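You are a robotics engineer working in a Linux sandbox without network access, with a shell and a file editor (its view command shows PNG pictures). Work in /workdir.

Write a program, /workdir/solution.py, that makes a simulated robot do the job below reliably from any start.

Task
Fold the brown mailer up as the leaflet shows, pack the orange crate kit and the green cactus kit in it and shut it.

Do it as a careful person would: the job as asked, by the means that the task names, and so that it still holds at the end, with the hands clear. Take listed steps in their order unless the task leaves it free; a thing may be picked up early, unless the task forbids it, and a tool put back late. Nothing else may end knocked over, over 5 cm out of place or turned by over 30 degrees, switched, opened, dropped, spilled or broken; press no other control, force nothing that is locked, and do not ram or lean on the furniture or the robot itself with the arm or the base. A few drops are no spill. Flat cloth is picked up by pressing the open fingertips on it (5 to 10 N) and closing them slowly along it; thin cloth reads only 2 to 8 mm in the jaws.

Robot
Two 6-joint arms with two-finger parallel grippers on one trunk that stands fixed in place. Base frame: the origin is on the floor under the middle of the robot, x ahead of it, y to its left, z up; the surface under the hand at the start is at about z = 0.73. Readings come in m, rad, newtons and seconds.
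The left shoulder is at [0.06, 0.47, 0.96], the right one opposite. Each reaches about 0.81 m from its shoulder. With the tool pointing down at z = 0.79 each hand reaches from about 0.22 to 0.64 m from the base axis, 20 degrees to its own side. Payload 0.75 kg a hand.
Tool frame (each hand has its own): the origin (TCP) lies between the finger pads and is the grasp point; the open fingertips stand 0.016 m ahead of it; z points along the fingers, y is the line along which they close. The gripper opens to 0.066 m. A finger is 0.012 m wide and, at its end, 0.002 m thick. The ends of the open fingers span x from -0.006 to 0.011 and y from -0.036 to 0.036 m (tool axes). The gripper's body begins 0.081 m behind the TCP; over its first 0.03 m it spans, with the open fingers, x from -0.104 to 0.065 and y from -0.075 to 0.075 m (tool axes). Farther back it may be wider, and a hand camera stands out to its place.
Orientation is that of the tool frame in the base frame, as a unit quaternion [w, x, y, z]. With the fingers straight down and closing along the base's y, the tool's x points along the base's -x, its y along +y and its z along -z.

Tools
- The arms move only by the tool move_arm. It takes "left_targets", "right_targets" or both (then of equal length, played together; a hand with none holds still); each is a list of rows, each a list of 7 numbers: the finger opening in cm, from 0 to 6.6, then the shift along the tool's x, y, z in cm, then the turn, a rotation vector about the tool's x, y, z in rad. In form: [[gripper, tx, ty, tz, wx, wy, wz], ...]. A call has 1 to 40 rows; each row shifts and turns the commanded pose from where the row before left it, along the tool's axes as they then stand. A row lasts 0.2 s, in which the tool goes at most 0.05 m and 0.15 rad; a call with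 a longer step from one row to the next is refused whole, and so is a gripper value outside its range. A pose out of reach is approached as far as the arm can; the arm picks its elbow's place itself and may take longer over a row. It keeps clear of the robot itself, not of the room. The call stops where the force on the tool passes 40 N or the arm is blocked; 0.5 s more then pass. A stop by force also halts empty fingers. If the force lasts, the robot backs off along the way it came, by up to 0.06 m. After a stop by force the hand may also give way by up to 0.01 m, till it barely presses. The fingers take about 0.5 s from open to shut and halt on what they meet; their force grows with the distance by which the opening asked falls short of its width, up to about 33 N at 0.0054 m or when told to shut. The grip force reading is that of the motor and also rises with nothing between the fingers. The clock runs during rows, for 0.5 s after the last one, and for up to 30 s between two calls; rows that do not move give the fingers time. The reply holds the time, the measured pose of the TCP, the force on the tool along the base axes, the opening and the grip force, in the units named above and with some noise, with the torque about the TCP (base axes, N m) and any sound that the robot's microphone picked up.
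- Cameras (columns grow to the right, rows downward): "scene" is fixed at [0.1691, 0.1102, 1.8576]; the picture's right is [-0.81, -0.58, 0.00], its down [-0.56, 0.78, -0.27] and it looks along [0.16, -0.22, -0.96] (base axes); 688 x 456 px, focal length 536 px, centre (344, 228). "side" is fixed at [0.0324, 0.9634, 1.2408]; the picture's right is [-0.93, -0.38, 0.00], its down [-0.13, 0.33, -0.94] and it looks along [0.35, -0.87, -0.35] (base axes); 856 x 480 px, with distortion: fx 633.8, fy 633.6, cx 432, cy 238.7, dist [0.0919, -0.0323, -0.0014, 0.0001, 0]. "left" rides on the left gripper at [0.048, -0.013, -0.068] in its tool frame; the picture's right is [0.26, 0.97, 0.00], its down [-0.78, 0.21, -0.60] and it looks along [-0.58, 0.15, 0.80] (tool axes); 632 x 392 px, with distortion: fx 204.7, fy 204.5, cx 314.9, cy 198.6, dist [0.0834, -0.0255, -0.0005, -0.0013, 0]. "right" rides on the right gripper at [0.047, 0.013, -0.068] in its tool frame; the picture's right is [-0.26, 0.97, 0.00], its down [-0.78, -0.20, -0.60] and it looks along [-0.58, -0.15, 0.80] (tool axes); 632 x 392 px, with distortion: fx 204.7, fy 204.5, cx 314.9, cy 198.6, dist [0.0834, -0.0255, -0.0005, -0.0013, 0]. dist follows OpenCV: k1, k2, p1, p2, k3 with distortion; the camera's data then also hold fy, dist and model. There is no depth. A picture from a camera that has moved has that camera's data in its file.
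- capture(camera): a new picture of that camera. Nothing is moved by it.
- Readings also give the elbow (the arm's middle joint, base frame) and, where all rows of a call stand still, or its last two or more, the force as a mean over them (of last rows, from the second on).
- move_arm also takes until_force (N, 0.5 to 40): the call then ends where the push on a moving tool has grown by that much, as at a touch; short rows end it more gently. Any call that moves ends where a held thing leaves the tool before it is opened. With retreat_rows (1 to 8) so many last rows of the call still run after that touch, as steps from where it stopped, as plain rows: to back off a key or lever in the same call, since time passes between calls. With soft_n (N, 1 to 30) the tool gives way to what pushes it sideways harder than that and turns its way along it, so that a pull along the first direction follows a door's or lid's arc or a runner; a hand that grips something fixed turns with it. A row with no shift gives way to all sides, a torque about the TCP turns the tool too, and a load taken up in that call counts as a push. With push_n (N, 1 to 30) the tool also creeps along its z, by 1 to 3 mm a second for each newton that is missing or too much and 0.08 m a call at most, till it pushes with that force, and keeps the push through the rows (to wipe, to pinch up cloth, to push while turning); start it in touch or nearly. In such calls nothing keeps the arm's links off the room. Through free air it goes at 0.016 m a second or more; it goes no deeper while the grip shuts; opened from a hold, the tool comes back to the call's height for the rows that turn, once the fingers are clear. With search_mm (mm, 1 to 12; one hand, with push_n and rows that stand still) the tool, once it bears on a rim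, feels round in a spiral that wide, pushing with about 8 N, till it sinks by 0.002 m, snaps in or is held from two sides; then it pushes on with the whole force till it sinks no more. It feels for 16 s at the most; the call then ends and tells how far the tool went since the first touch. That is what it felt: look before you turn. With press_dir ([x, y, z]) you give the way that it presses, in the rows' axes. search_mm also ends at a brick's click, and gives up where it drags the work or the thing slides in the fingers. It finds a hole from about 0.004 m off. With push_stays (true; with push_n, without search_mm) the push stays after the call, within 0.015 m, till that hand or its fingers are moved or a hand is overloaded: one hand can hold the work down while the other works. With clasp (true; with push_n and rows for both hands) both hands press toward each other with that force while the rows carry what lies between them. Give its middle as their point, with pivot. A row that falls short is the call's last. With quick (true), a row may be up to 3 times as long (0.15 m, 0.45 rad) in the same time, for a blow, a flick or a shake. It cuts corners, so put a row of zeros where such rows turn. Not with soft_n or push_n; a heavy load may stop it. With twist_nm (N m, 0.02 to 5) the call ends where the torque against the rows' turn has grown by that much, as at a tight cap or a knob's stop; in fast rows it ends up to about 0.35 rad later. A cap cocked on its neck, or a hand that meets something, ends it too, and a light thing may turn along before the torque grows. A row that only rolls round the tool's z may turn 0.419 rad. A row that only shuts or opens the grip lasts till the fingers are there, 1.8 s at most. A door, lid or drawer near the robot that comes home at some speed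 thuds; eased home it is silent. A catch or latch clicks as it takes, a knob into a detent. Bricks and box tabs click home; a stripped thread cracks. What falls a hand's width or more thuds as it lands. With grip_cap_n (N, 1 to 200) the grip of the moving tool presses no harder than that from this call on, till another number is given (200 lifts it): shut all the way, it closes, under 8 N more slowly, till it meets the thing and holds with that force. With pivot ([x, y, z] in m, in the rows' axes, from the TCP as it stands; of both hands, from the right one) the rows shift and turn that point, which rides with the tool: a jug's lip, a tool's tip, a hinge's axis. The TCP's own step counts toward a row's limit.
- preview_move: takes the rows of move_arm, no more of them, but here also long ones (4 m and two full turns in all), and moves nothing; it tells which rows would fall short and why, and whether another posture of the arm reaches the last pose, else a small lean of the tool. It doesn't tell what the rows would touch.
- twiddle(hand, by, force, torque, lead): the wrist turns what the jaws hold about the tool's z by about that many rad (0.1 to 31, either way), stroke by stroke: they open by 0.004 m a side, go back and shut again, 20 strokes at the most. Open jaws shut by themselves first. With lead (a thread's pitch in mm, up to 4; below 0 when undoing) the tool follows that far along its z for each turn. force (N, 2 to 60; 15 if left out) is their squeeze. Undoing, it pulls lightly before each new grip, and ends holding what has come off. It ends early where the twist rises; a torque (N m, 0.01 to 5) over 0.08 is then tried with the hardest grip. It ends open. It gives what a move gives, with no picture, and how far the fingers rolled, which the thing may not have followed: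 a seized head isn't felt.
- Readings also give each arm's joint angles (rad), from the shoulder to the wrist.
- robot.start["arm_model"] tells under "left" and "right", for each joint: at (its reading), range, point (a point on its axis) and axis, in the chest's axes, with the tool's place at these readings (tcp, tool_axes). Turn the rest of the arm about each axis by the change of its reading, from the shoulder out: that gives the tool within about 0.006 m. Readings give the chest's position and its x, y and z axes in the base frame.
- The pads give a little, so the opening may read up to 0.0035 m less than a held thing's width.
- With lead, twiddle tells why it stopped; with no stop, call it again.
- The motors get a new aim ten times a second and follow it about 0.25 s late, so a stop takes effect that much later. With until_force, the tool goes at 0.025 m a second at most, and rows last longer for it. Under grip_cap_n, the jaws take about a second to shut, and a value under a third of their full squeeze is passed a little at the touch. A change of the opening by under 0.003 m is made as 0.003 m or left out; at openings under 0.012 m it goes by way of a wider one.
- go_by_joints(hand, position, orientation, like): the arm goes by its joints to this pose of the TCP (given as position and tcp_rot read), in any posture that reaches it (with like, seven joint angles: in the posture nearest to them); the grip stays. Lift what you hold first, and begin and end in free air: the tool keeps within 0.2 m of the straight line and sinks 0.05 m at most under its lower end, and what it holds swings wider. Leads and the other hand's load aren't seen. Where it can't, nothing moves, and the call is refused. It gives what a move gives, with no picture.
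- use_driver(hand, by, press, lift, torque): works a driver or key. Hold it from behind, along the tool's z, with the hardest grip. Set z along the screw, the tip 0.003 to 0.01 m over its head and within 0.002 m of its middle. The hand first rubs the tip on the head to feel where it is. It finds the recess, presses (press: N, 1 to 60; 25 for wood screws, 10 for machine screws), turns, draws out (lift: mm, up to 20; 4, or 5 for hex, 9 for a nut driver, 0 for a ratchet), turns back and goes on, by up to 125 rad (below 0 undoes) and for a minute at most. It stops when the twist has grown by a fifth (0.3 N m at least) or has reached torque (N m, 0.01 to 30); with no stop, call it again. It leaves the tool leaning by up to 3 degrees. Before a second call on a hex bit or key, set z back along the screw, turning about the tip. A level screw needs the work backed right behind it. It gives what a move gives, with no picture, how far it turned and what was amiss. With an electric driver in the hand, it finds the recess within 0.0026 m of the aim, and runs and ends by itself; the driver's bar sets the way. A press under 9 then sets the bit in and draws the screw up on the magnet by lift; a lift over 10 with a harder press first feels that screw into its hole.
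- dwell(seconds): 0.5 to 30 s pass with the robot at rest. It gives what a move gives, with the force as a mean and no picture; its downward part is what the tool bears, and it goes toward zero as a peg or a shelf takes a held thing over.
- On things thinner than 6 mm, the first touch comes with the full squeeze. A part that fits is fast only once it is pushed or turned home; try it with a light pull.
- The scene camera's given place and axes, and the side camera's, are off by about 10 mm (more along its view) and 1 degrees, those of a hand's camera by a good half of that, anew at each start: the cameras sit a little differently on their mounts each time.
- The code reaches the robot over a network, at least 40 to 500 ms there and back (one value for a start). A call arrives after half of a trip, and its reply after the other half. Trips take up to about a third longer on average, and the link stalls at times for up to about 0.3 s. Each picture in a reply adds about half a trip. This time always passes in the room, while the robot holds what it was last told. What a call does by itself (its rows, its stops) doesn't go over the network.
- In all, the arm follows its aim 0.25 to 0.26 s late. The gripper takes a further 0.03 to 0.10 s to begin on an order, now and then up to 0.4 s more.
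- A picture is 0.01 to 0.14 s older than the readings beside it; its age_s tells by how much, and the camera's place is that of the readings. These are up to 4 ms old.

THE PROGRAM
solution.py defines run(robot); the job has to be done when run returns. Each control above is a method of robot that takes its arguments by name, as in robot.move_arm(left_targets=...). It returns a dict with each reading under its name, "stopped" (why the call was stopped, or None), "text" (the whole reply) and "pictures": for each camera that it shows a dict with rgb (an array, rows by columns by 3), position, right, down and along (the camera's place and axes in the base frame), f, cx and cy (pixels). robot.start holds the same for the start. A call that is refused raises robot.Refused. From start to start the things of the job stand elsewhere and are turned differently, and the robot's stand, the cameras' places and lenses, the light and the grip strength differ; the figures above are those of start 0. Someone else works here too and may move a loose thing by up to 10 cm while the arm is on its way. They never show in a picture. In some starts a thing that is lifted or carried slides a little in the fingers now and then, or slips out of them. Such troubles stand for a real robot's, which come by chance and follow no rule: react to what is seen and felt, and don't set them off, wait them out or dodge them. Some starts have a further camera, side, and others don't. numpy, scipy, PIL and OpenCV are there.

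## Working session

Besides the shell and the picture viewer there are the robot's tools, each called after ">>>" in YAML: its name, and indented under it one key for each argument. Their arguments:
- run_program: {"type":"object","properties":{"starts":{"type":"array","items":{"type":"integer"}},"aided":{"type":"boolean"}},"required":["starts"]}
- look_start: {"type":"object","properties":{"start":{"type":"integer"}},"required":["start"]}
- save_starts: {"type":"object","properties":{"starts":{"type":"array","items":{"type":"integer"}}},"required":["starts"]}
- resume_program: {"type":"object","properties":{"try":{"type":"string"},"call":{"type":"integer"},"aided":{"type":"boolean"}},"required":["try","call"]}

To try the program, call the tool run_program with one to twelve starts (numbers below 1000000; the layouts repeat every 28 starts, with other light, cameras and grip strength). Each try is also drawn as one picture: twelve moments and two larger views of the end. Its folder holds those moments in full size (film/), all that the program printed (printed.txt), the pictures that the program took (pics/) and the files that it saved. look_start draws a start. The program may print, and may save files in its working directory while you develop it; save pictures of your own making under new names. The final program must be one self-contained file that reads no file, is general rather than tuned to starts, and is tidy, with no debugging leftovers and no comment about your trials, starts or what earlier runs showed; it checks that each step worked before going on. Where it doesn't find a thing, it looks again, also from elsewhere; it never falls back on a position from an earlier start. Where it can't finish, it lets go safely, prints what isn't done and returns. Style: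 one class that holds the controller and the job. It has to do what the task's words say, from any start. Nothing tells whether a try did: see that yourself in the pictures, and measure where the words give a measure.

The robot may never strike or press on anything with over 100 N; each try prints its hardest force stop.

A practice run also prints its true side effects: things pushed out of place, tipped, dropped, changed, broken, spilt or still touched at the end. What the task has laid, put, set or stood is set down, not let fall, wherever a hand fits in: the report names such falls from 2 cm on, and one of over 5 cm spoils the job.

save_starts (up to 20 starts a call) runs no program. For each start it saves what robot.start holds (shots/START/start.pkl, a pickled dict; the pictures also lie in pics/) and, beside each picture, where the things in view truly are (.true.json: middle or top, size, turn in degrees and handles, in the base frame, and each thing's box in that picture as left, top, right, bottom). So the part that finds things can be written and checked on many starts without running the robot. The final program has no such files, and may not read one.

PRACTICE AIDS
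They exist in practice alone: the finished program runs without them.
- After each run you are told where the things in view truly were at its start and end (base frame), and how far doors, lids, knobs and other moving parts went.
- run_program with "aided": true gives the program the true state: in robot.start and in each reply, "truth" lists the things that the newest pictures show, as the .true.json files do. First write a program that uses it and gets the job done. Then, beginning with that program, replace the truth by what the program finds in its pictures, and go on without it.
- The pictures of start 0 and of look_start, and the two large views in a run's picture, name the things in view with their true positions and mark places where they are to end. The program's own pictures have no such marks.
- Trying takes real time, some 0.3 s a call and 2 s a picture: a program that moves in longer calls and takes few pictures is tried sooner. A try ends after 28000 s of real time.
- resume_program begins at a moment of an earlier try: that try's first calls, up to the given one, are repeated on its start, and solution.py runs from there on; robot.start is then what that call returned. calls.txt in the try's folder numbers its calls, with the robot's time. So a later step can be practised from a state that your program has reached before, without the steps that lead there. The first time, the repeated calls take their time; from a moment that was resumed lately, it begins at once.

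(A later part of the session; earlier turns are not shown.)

View /workdir/tmp/m0.png

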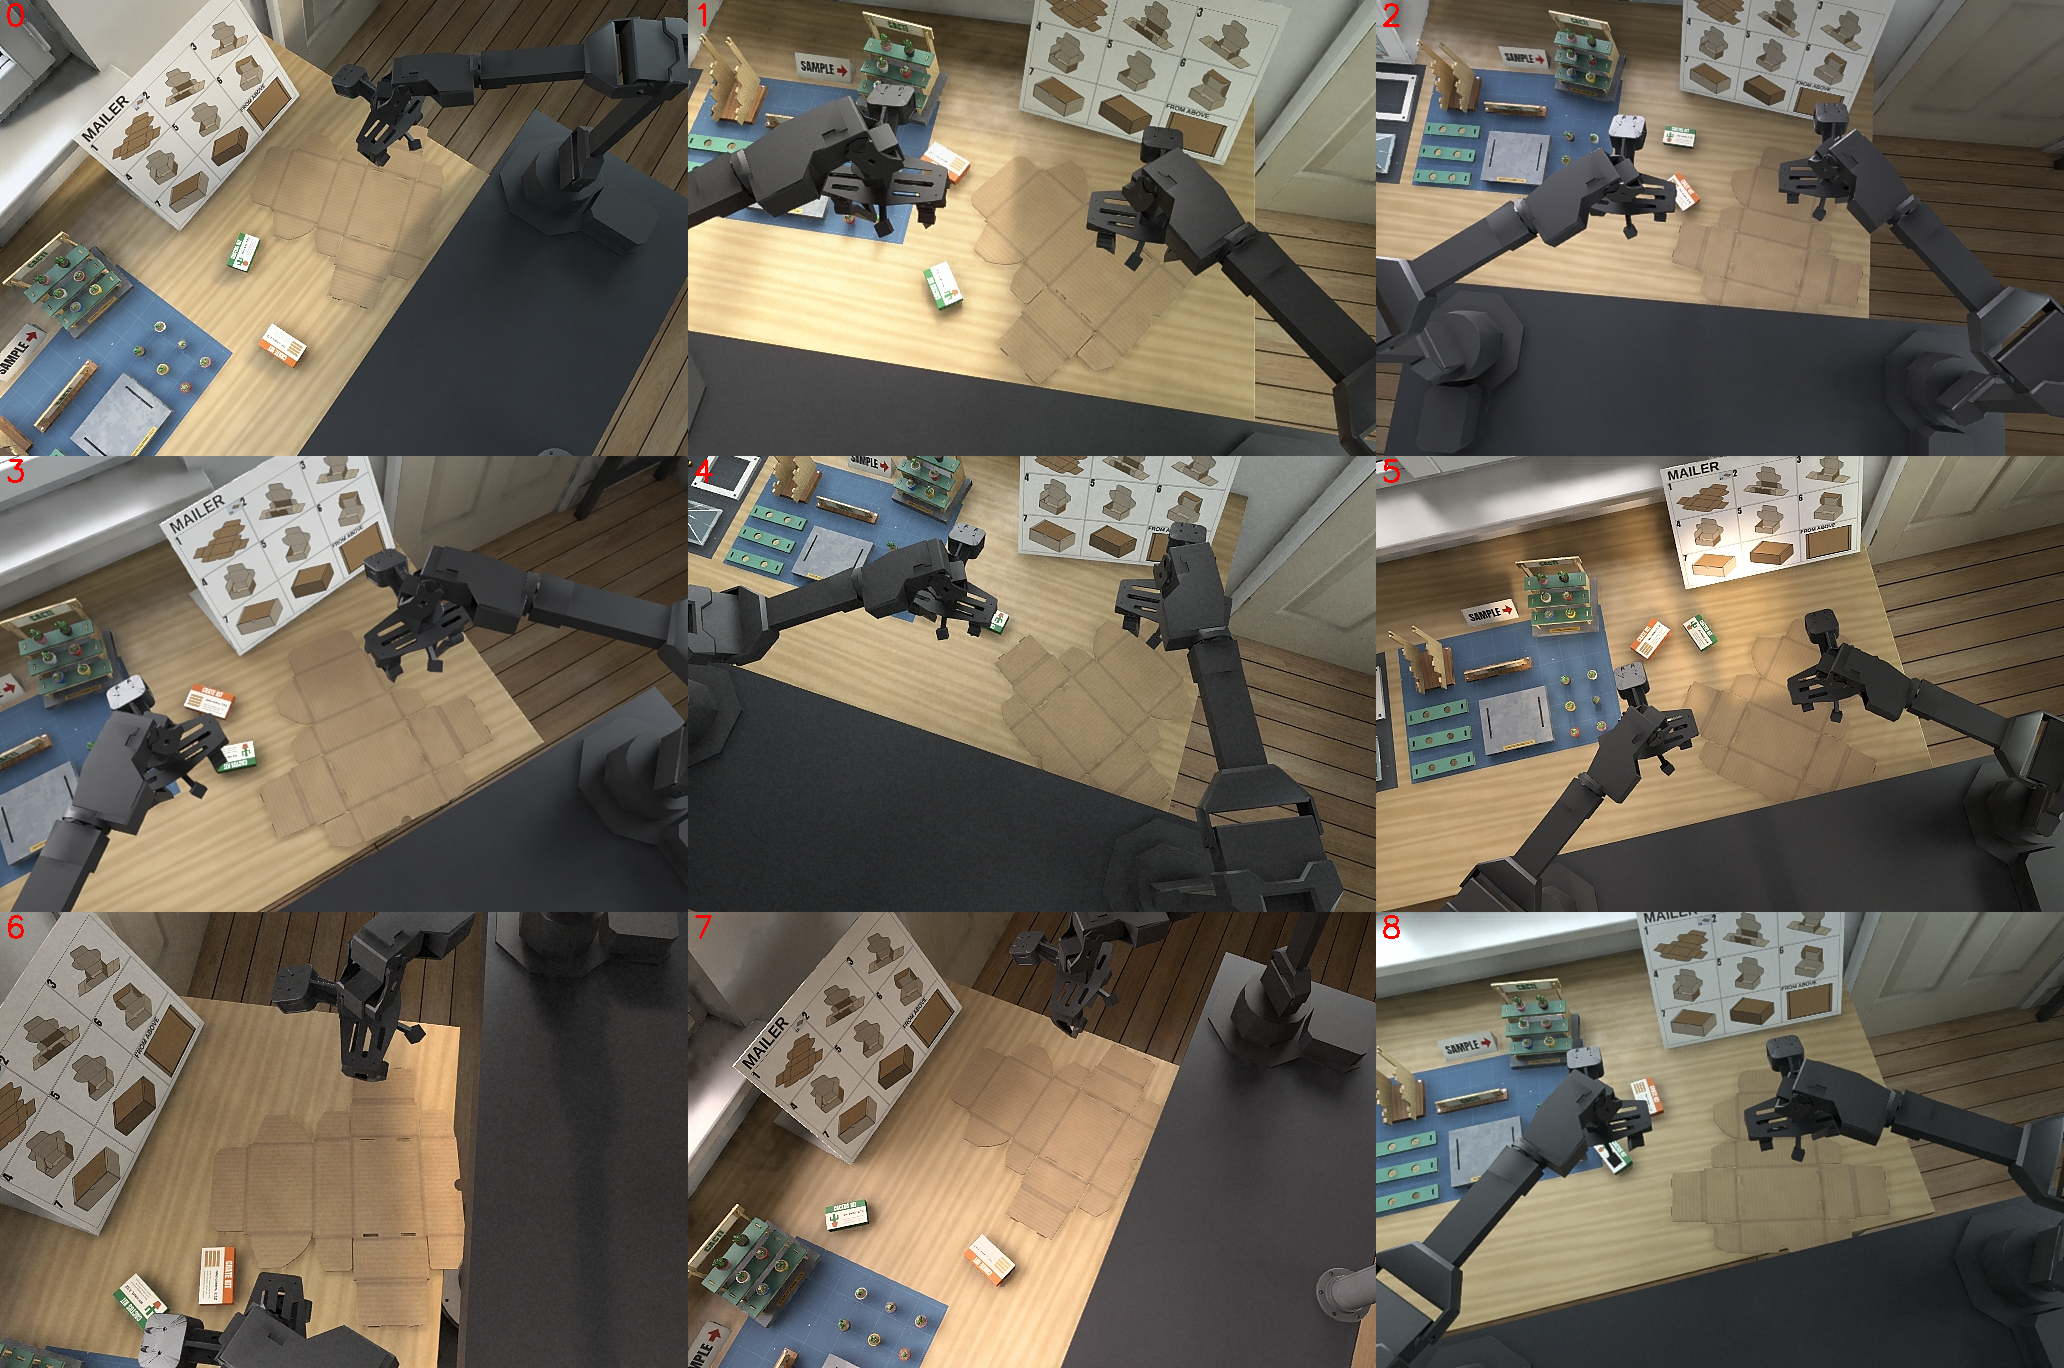

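View /workdir/tmp/m1.png

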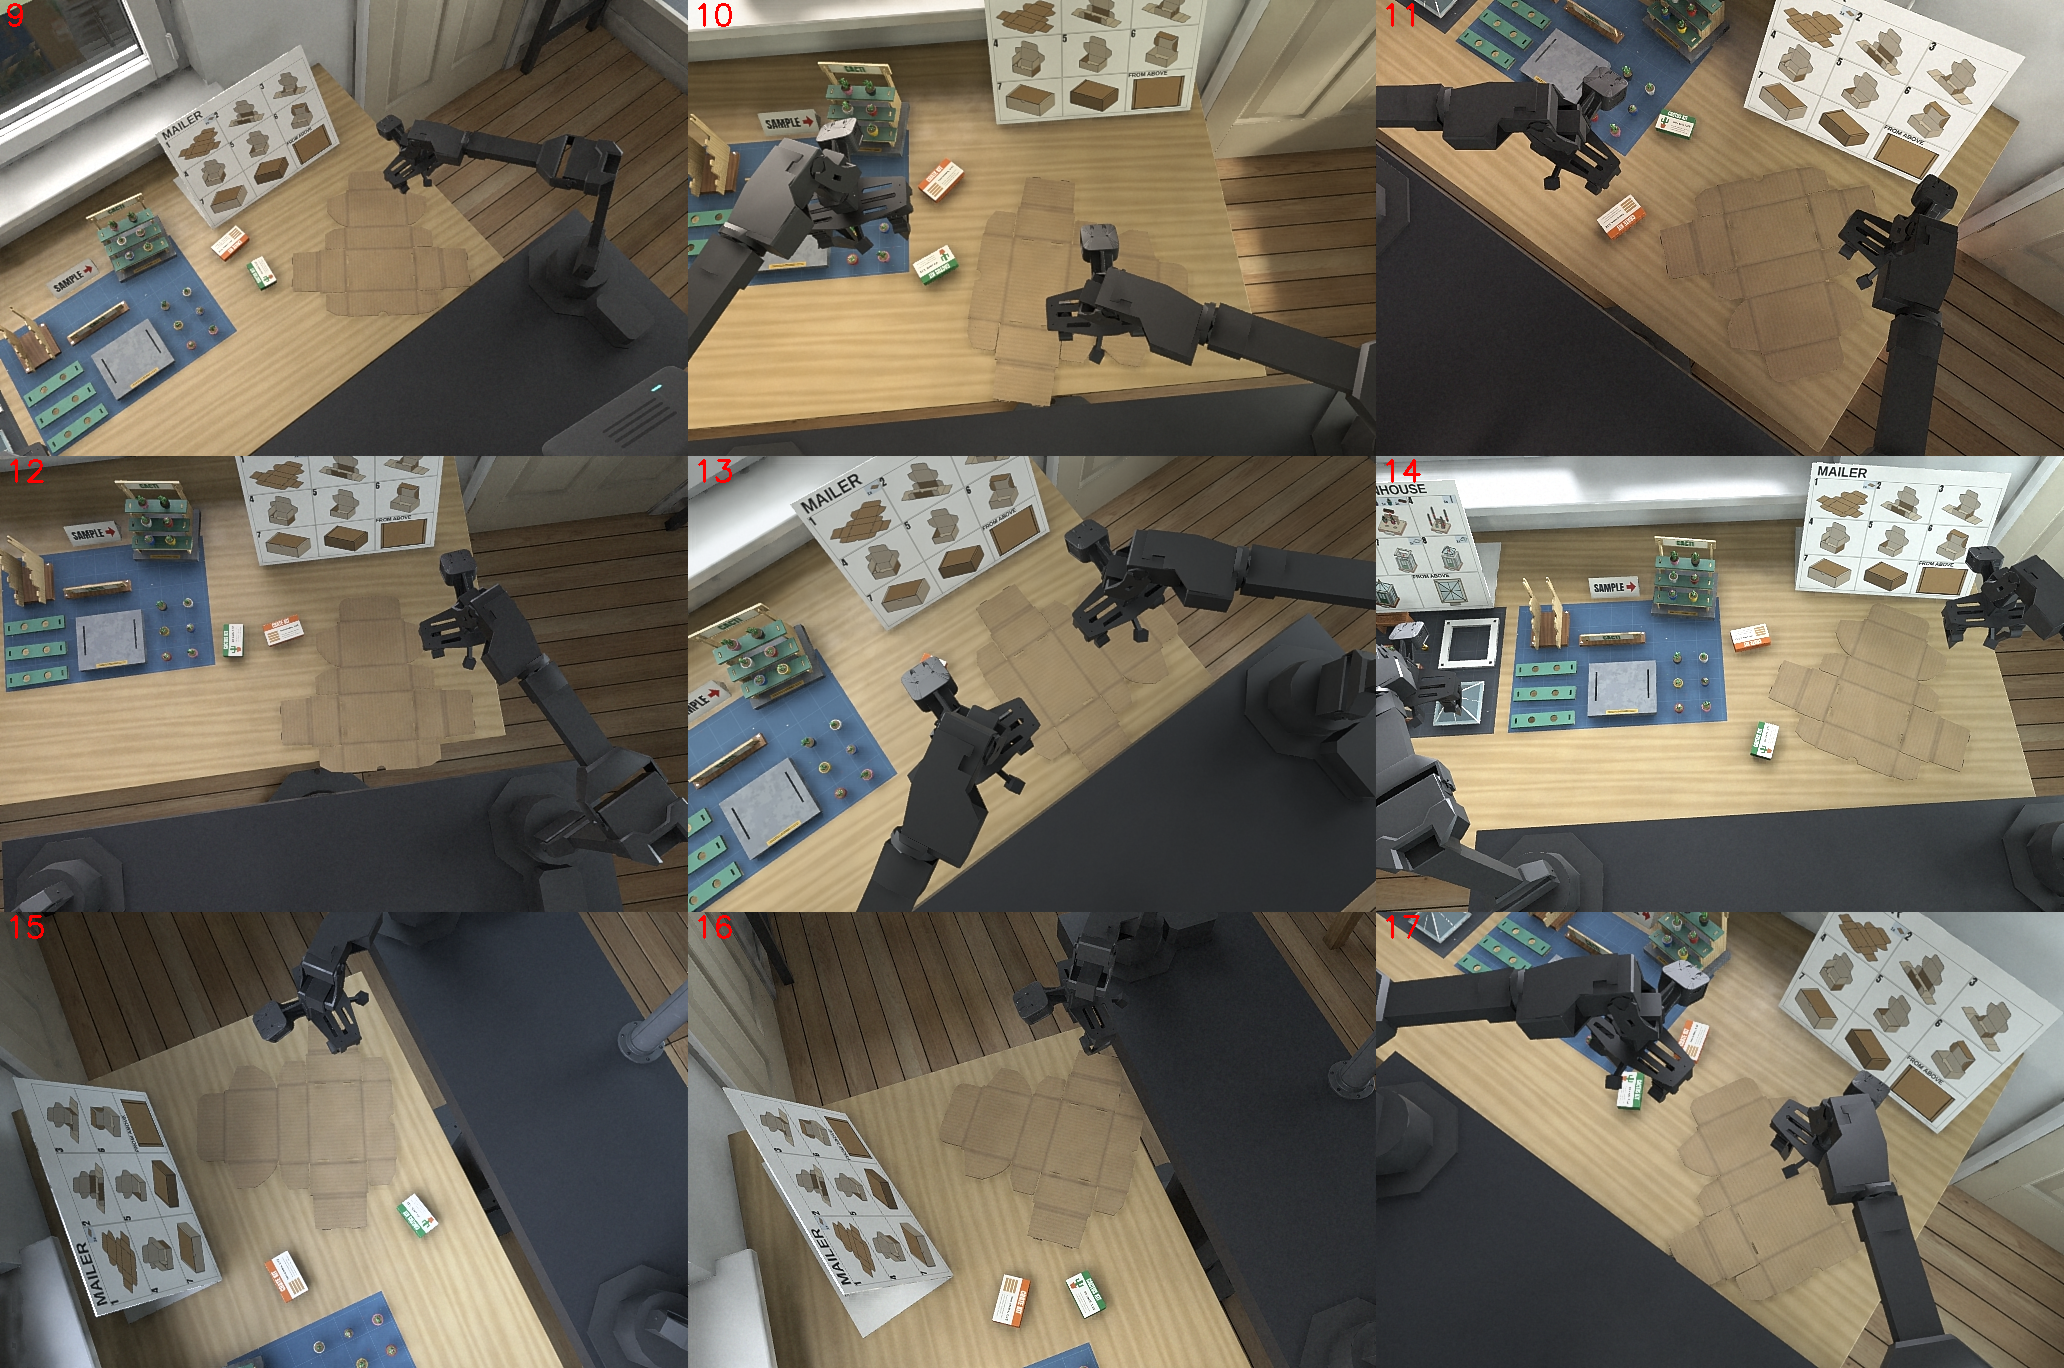

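View /workdir/tmp/m2.png

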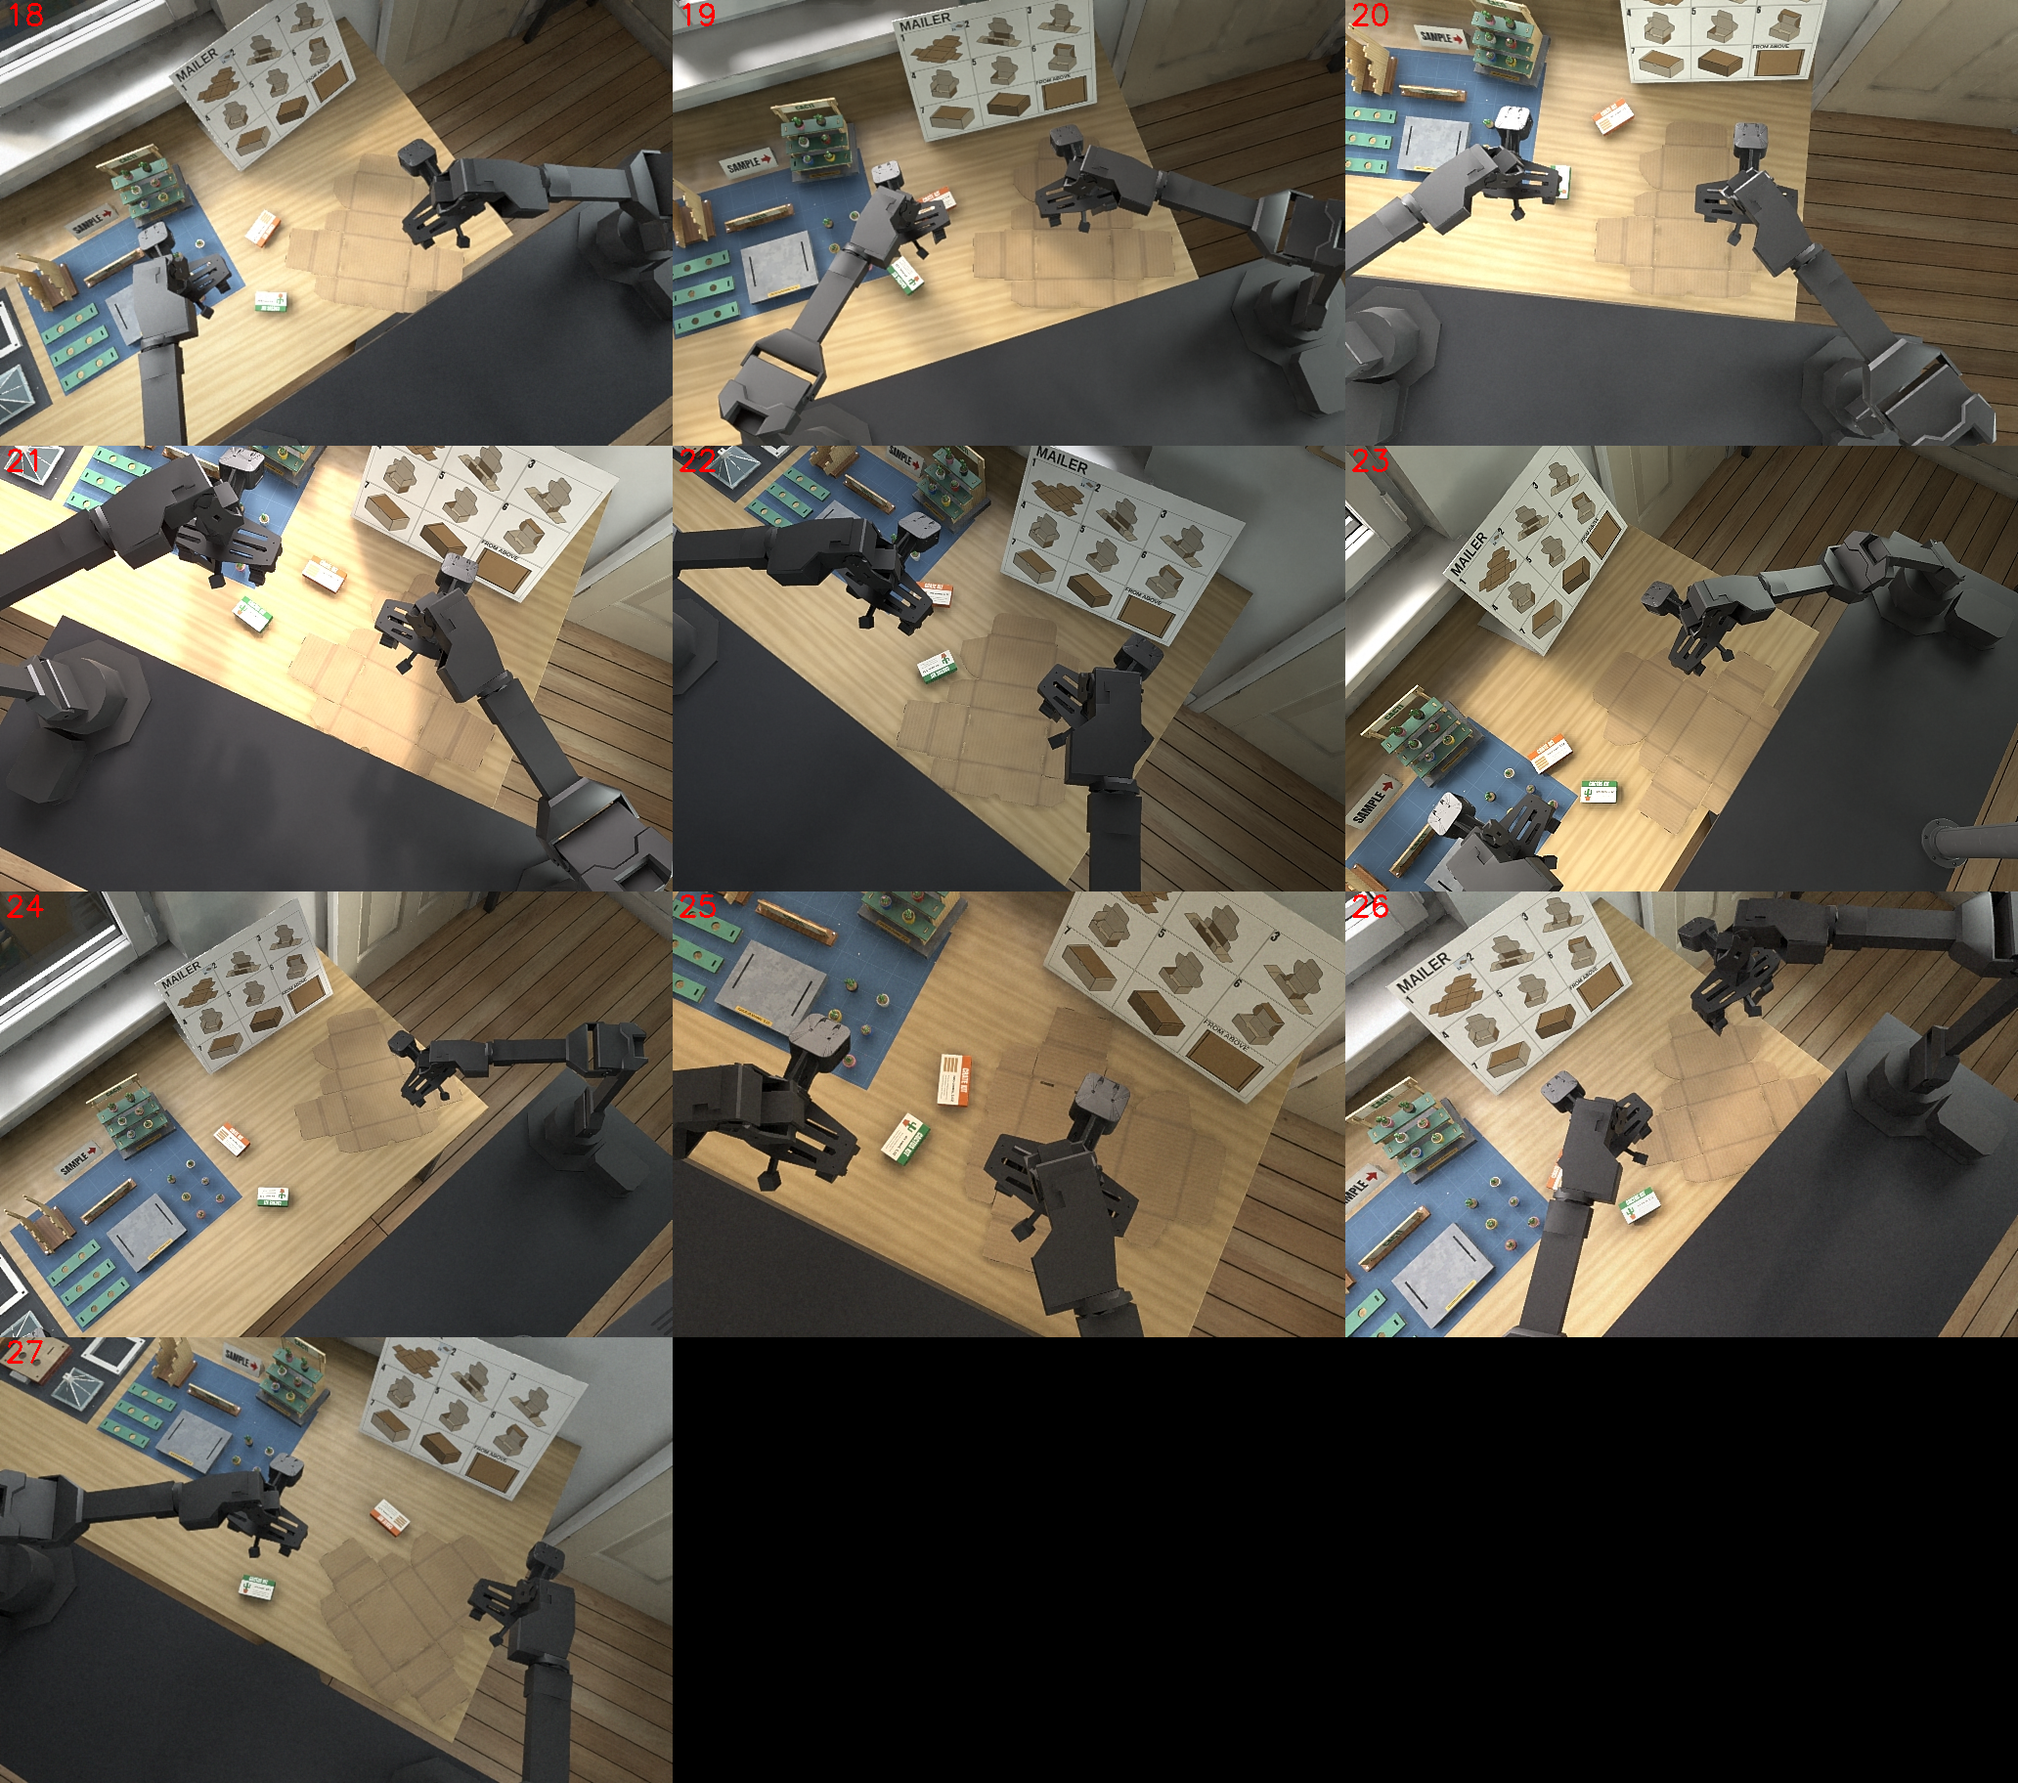

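```bash
cd /workdir; python3 -c "
import pickle, numpy as np, cv2
d=pickle.load(open('shots/6/start.pkl','rb'))
im=d['pictures']['scene']['rgb'][:,:,::-1]
a=cv2.resize(np.rot90(im[:330,:220],-1).copy(),None,fx=3,fy=3,interpolation=cv2.INTER_CUBIC)
d=pickle.load(open('shots/11/start.pkl','rb'))
im=d['pictures']['scene']['rgb'][:,:,::-1]
b=cv2.resize(im[:220,350:680],None,fx=3,fy=3,interpolation=cv2.INTER_CUBIC)
cv2.imwrite('tmp/a.png',np.vstack([a,b]))
"
python3 -c "
import json,pickle,numpy as np
for s in (6,15,9):
    T={}
    for c in ('scene','right','left','side'):
        for t in json.load(open(f'/workdir/shots/{s}/pics/000_{c}.true.json'))['things']: T.setdefault(t['name'],t)
    m=T['brown mailer']; a=np.radians(m['yaw']); R=np.array([[np.cos(a),-np.sin(a),0],[np.sin(a),np.cos(a),0],[0,0,1]]); c=np.array(m['centre'])
    print(s)
    for n,t in T.items():
        if 'mailer' in n:
            f=lambda p:np.round((np.array(p)-c)@R*1000,1)
            print(' ',n,f(t.get('centre',t.get('top'))), 'pivot',f(t['pivot']) if 'pivot' in t else None,'axis',np.round(np.array(t['axis'])@R,2) if 'axis' in t else None,[f(h) for h in t.get('handles',[])],t.get('shut_open'),t.get('now'))
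"
```

```text
6
  brown mailer [0. 0. 0.] pivot None axis None [] None None
  brown mailer inside [-0.4  4.1  2. ] pivot None axis None [] None None
  brown mailer right outer wall [119.4   1.4   0. ] pivot [88.   0.8  0. ] axis [ 0.01 -1.    0.  ] [] [90.0, 0.0] -0.0
  brown mailer right back ear [108.3  87.8   0. ] pivot [83.2 89.3  0. ] axis [ 0.01 -1.    0.  ] [array([127.9,  84. ,   0. ])] [90.0, 0.0] 0.0
  brown mailer right wall top [154.7   1.5   0. ] pivot [150.6   1.    0. ] axis [ 0.01 -1.    0.  ] [] [90.0, 0.0] 0.0
  brown mailer back wall [-1.8 88.1  0. ] pivot [-1.1 56.7  0. ] axis [1.   0.01 0.  ] [] [90.0, 0.0] -0.0
  brown mailer right inner wall [189.1   1.7   0. ] pivot [157.7   1.1   0. ] axis [ 0.01 -1.    0.  ] [array([212.3,   1.5,   0. ])] [90.0, 0.0] 0.0
  brown mailer right front ear [110.2 -85.2   0. ] pivot [ 85.6 -87.8   0. ] axis [ 0.01 -1.    0.  ] [array([129.9, -81.9,   0. ])] [90.0, 0.0] -0.0
  brown mailer right lid wing [ 98.5 176.    0. ] pivot [ 74.8 173.3   0. ] axis [ 0.01 -1.    0.  ] [array([121.2, 187. ,   0. ])] [90.0, 0.0] 0.0
  brown mailer front wall [ -0.2 -87.8   0. ] pivot [  0.1 -56.6   0. ] axis [-1.   -0.01  0.  ] [] [90.0, 0.0] 0.0
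15
  brown mailer [0. 0. 0.] pivot None axis None [] None None
  brown mailer inside [-0.6  4.1  2. ] pivot None axis None [] None None
  brown mailer right outer wall [119.4   0.8   0. ] pivot [88.  1.  0.] axis [ 0.01 -1.    0.  ] [] [90.0, 0.0] -0.0
  brown mailer right wall top [154.9   1.1   0. ] pivot [150.4   1.4   0. ] axis [ 0.01 -1.    0.  ] [] [90.0, 0.0] 0.0
  brown mailer right back ear [109.3  87.3   0. ] pivot [83.8 88.9  0. ] axis [ 0.01 -1.    0.  ] [array([127.8,  84. ,   0. ])] [90.0, 0.0] 0.0
  brown mailer right front ear [110.2 -86.    0. ] pivot [ 85.4 -88.5   0. ] axis [ 0.01 -1.    0.  ] [array([129.9, -81.3,   0. ])] [90.0, 0.0] -0.0
  brown mailer back wall [-1. 88.  0.] pivot [-1.3 56.6  0. ] axis [1.   0.01 0.  ] [] [90.0, 0.0] -0.0
  brown mailer right inner wall [188.1   1.6   0. ] pivot [158.    1.3   0. ] axis [ 0.01 -1.    0.  ] [array([211.9,   1.5,   0. ])] [90.0, 0.0] 0.0
  brown mailer front wall [  0.1 -88.4   0. ] pivot [  0.4 -57.    0. ] axis [-1.   -0.01  0.  ] [] [90.0, 0.0] 0.0
  brown mailer right lid wing [ 98.4 175.6   0. ] pivot [ 75.3 173.9   0. ] axis [ 0.01 -1.    0.  ] [array([120.8, 186.9,   0. ])] [90.0, 0.0] 0.0
  brown mailer lid [ -1.3 174.2   0. ] pivot [ -1.7 119.    0. ] axis [1.   0.01 0.  ] [] [90.0, 0.0] -0.0
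9
  brown mailer [0. 0. 0.] pivot None axis None [] None None
  brown mailer inside [0.2 5.  2. ] pivot None axis None [] None None
  brown mailer right back ear [110.7  86.    0. ] pivot [85.4 89.1  0. ] axis [-0. -1.  0.] [array([130.2,  82.6,   0. ])] [90.0, 0.0] 0.0
  brown mailer right lid wing [101.2 174.6   0. ] pivot [ 77.9 173.    0. ] axis [-0. -1.  0.] [array([123.9, 185.7,   0. ])] [90.0, 0.0] 0.0
  brown mailer back wall [ 0.5 88.2  0. ] pivot [ 0.6 56.6  0. ] axis [ 1. -0.  0.] [] [90.0, 0.0] -0.0
  brown mailer lid [  0.7 175.1   0. ] pivot [  0.3 119.9   0. ] axis [ 1. -0.  0.] [] [90.0, 0.0] -0.0
  brown mailer right outer wall [119.9  -0.3   0. ] pivot [88.2 -0.5  0. ] axis [-0. -1.  0.] [] [90.0, 0.0] -0.0
  brown mailer right wall top [ 1.551e+02 -1.000e-01  0.000e+00] pivot [ 1.515e+02 -1.000e-01  0.000e+00] axis [-0. -1.  0.] [] [90.0, 0.0] 0.0
  brown mailer tuck flap [  1.6 257.5   0. ] pivot [  1.7 229.5   0. ] axis [ 1. -0.  0.] [array([  2.3, 277.5,   0. ])] [90.0, 0.0] -0.0
  brown mailer right inner wall [188.7  -1.    0. ] pivot [157.9  -0.6   0. ] axis [-0. -1.  0.] [array([212.3,  -1.5,   0. ])] [90.0, 0.0] 0.0
  brown mailer left lid wing [-98.9 176.1   0. ] pivot [-76.4 173.6   0. ] axis [0. 1. 0.] [array([-121.4,  187.3,    0. ])] [90.0, 0.0] 0.0
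  brown mailer left back ear [-109.4   88.2    0. ] pivot [-84.7  89.6   0. ] axis [0. 1. 0.] [array([-128.7,   84.4,    0. ])] [90.0, 0.0] 0.0
```

View /workdir/tmp/a.png

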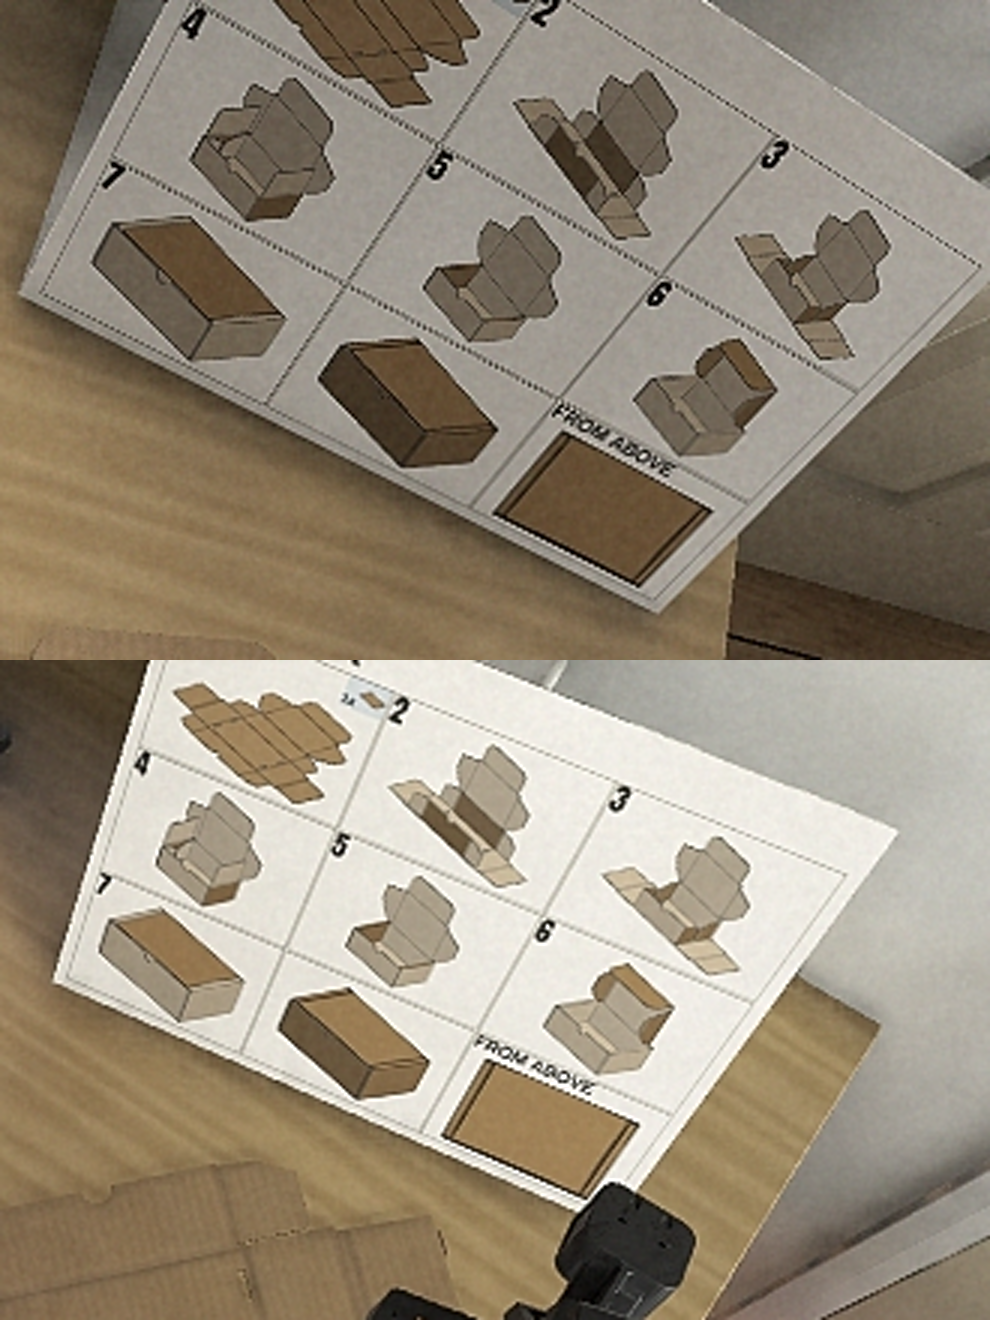

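```bash
cd /workdir; pip list 2>/dev/null; which gcc g++ cc clang; cat > tmp/ortho.py <<'E'
import pickle, numpy as np, cv2, json
def project(p,P):
    d=P-np.array(p['position'])
    z=d@np.array(p['along']); x=d@np.array(p['right'])/z; y=d@np.array(p['down'])/z
    if 'dist' in p:
        k1,k2,p1,p2,k3=p['dist']; r=x*x+y*y; s=1+k1*r+k2*r*r+k3*r**3
        x,y=x*s+2*p1*x*y+p2*(r+2*x*x),y*s+p1*(r+2*y*y)+2*p2*x*y
    return np.stack([p['cx']+p['f']*x,p['cy']+p.get('fy',p['f'])*y],-1)
def ortho(p,x0,x1,y0,y1,res,z=0.731):
    X,Y=np.meshgrid(np.arange(x1,x0,-res),np.arange(y1,y0,-res),indexing='ij')
    uv=project(p,np.stack([X,Y,np.full_like(X,z)],-1)).astype(np.float32)-0.5
    return cv2.remap(p['rgb'],uv[...,0],uv[...,1],cv2.INTER_LINEAR)
if __name__=='__main__':
    ims=[]
    for s in range(28):
        d=pickle.load(open(f'shots/{s}/start.pkl','rb'))
        im=ortho(d['pictures']['scene'],0.05,0.9,-0.62,0.5,0.003)[:,:,::-1].copy()
        f=lambda x,y:(int((0.5-y)/0.003),int((0.9-x)/0.003))
        cv2.line(im,f(0.05,0),f(0.9,0),(255,0,0),1)
        for x in (0.2,0.4,0.6): cv2.line(im,f(x,0.02),f(x,-0.02),(255,0,0),1)
        cv2.putText(im,str(s),(5,25),0,1,(0,0,255),2)
        ims.append(im)
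    ims+= [ims[0]*0]*2
    cv2.imwrite('tmp/a.png',np.vstack([np.hstack(ims[i:i+5]) for i in range(0,30,5)]))
E
python3 tmp/ortho.py
```

```text
which: no gcc in (/usr/local/sbin:/usr/local/bin:/usr/sbin:/usr/bin:/sbin:/bin)
which: no g++ in (/usr/local/sbin:/usr/local/bin:/usr/sbin:/usr/bin:/sbin:/bin)
which: no cc in (/usr/local/sbin:/usr/local/bin:/usr/sbin:/usr/bin:/sbin:/bin)
which: no clang in (/usr/local/sbin:/usr/local/bin:/usr/sbin:/usr/bin:/sbin:/bin)
```

View /workdir/tmp/a.png

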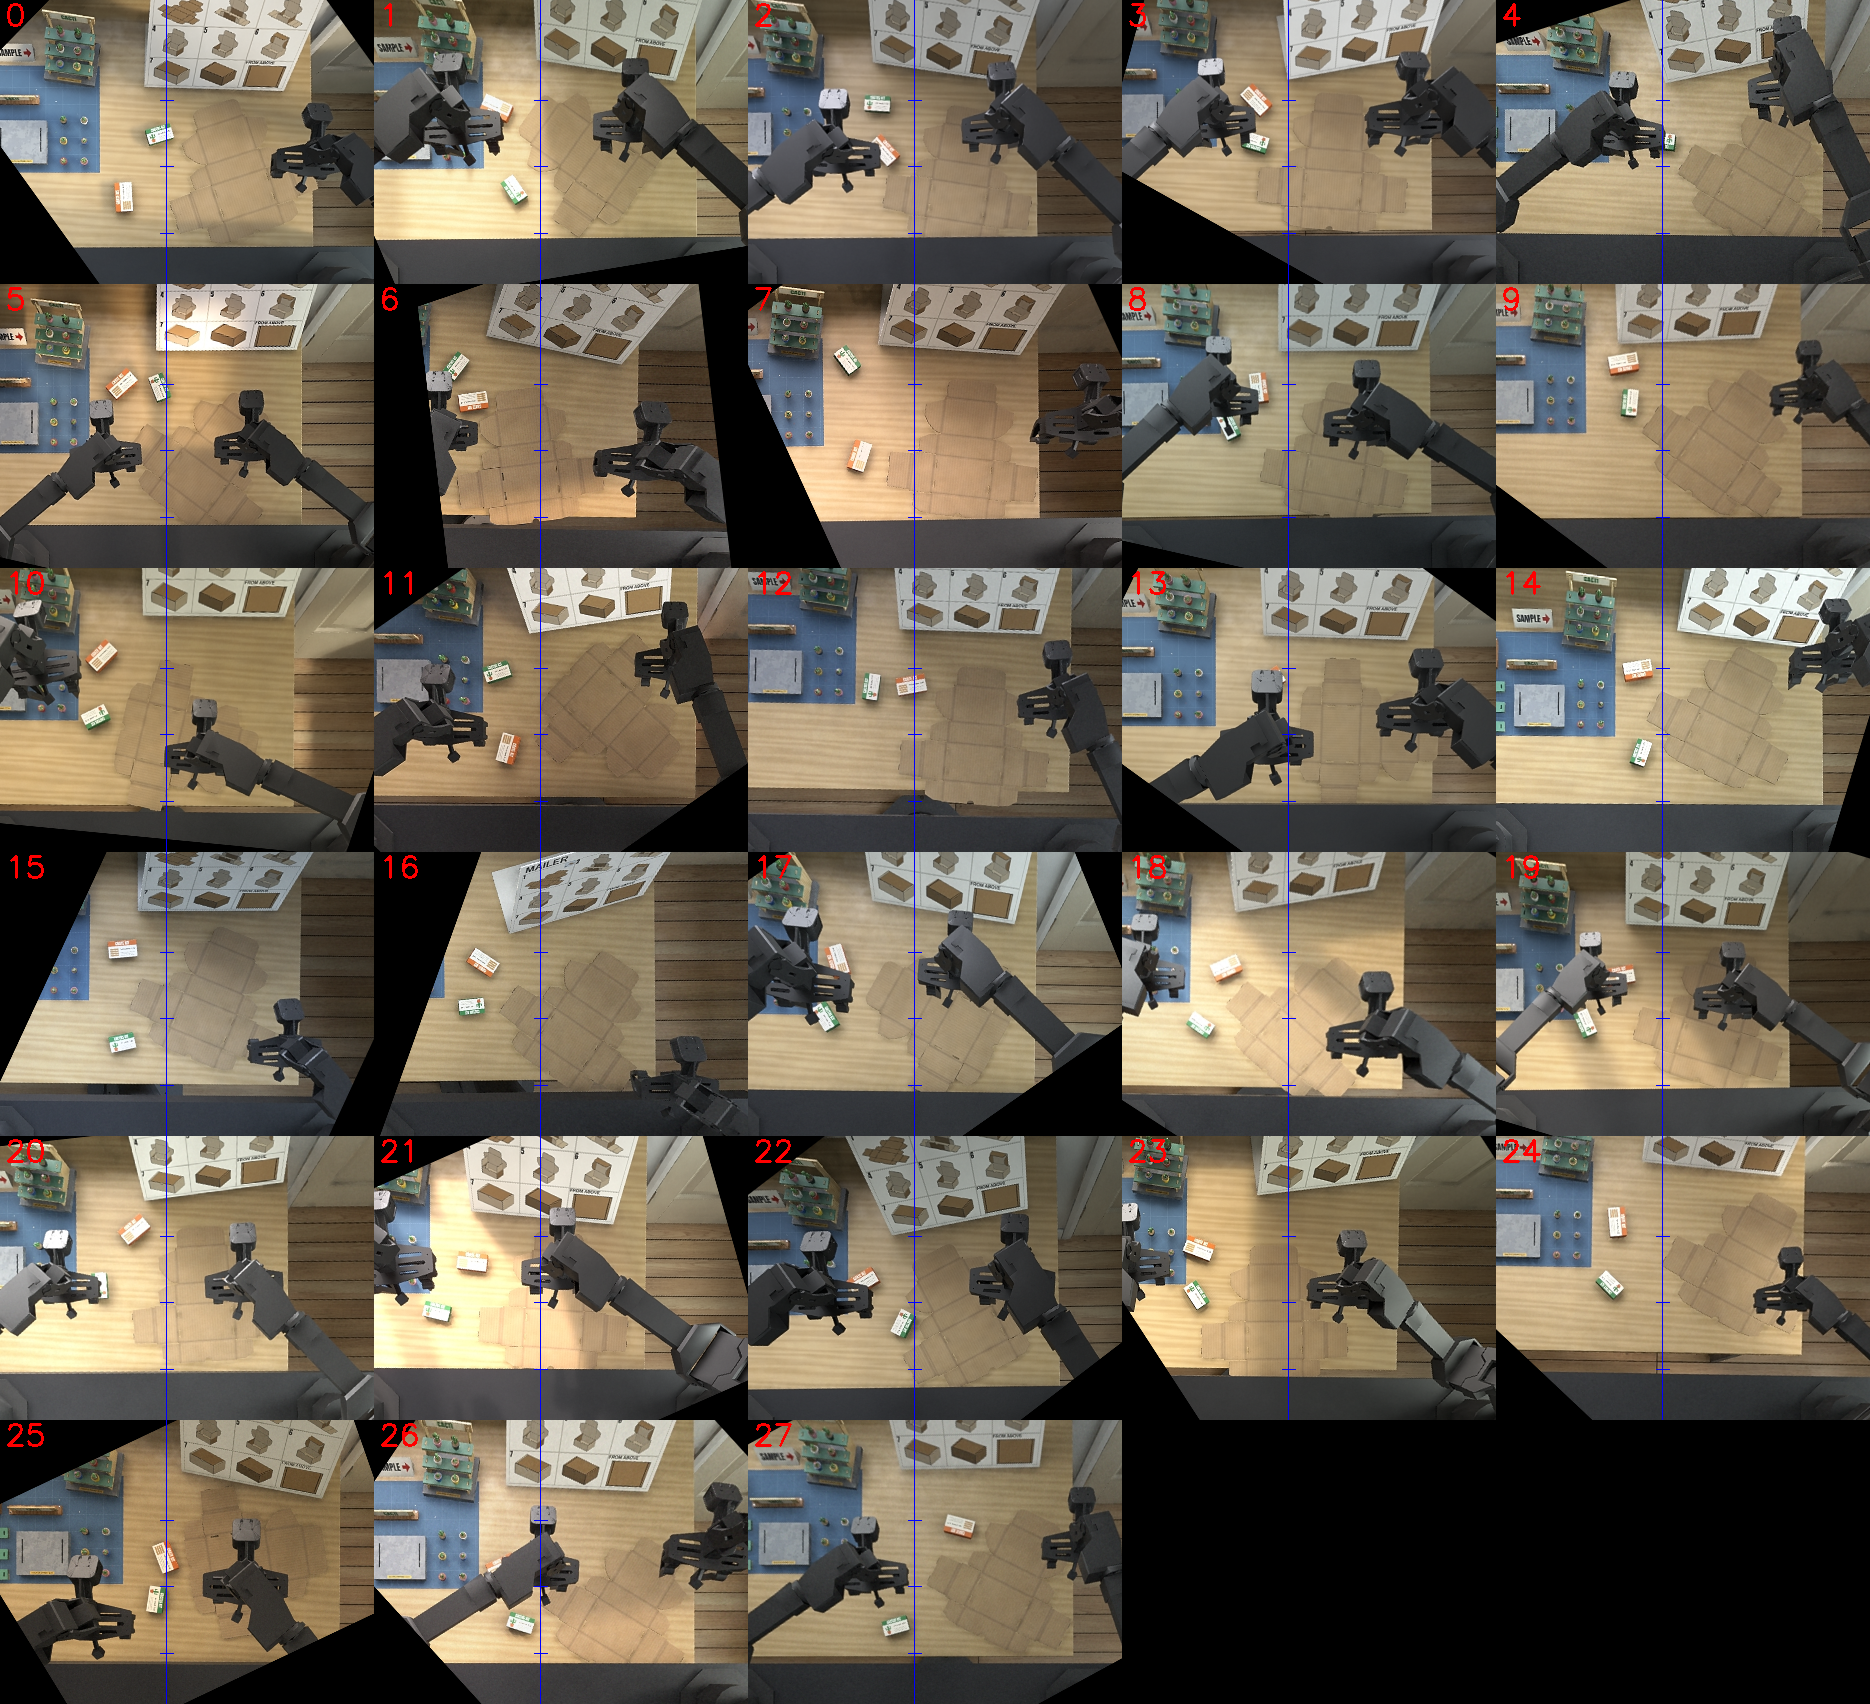

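```bash
cd /workdir; cat > solution.py <<'E'
import numpy as np, os, sys, time, pickle
from scipy.spatial.transform import Rotation as Ro
def Rq(q): return Ro.from_quat([q[1],q[2],q[3],q[0]]).as_matrix()
def run(robot):
    print(os.getcwd(), sys.version, os.listdir('.'), os.path.exists('/workdir/shots'))
    print([a for a in dir(robot)])
    print(robot.start.keys())
    r=robot.move_arm(right_targets=[[6.6,0,0,0,0,0,0]]*2)
    print(r.keys(), list(r['pictures'])); print(r['text'])
    print({k:v for k,v in r.items() if k not in('pictures','text')})
    r=robot.move_arm(right_targets=[[6.6,0,0,0,0,0,0]]*2); print(r['clock'],r['right_position'],r['right_tcp_rot'])
    for i in range(3):
        r=robot.move_arm(right_targets=[[6.6,0,0,2,0,0,0]]*2); print(r['clock'],r['right_position'],r['right_tcp_rot'],r['right_ft_force'])
        r=robot.move_arm(right_targets=[[6.6,0,0,-2,0,0,0]]*2); print(r['clock'],r['right_position'],r['right_tcp_rot'],r['right_ft_force'])
    for i in range(6):
        r=robot.move_arm(right_targets=[[6.6,0,0.1,0,0,0,0]]); print(r['clock'],r['right_position'],r['right_tcp_rot'],r['right_ft_force'])
    for i in range(6):
        r=robot.move_arm(right_targets=[[6.6,0,-0.1,0,0,0,0]]); print(r['clock'],r['right_position'],r['right_tcp_rot'],r['right_ft_force'])
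    r=robot.move_arm(right_targets=[[6.6,0,0,3,0,0,0]]*4); print(r['clock'],r['right_position'],r['right_tcp_rot'],r['right_ft_force'])
    r=robot.capture(camera='right'); print(r.keys(), r['text'])
    r=robot.move_arm(right_targets=[[0,0,0,0,0,0,0]]*4); print(r['text'])
    r=robot.capture(camera='right')
    r=robot.capture(camera='scene')
    r=robot.capture(camera='side')
    r=robot.preview_move(right_targets=[[0,-40,0,0,0,0,0]]); print(r)
    r=robot.dwell(seconds=1); print(r['text'])
E
```

```text
(no output)
```

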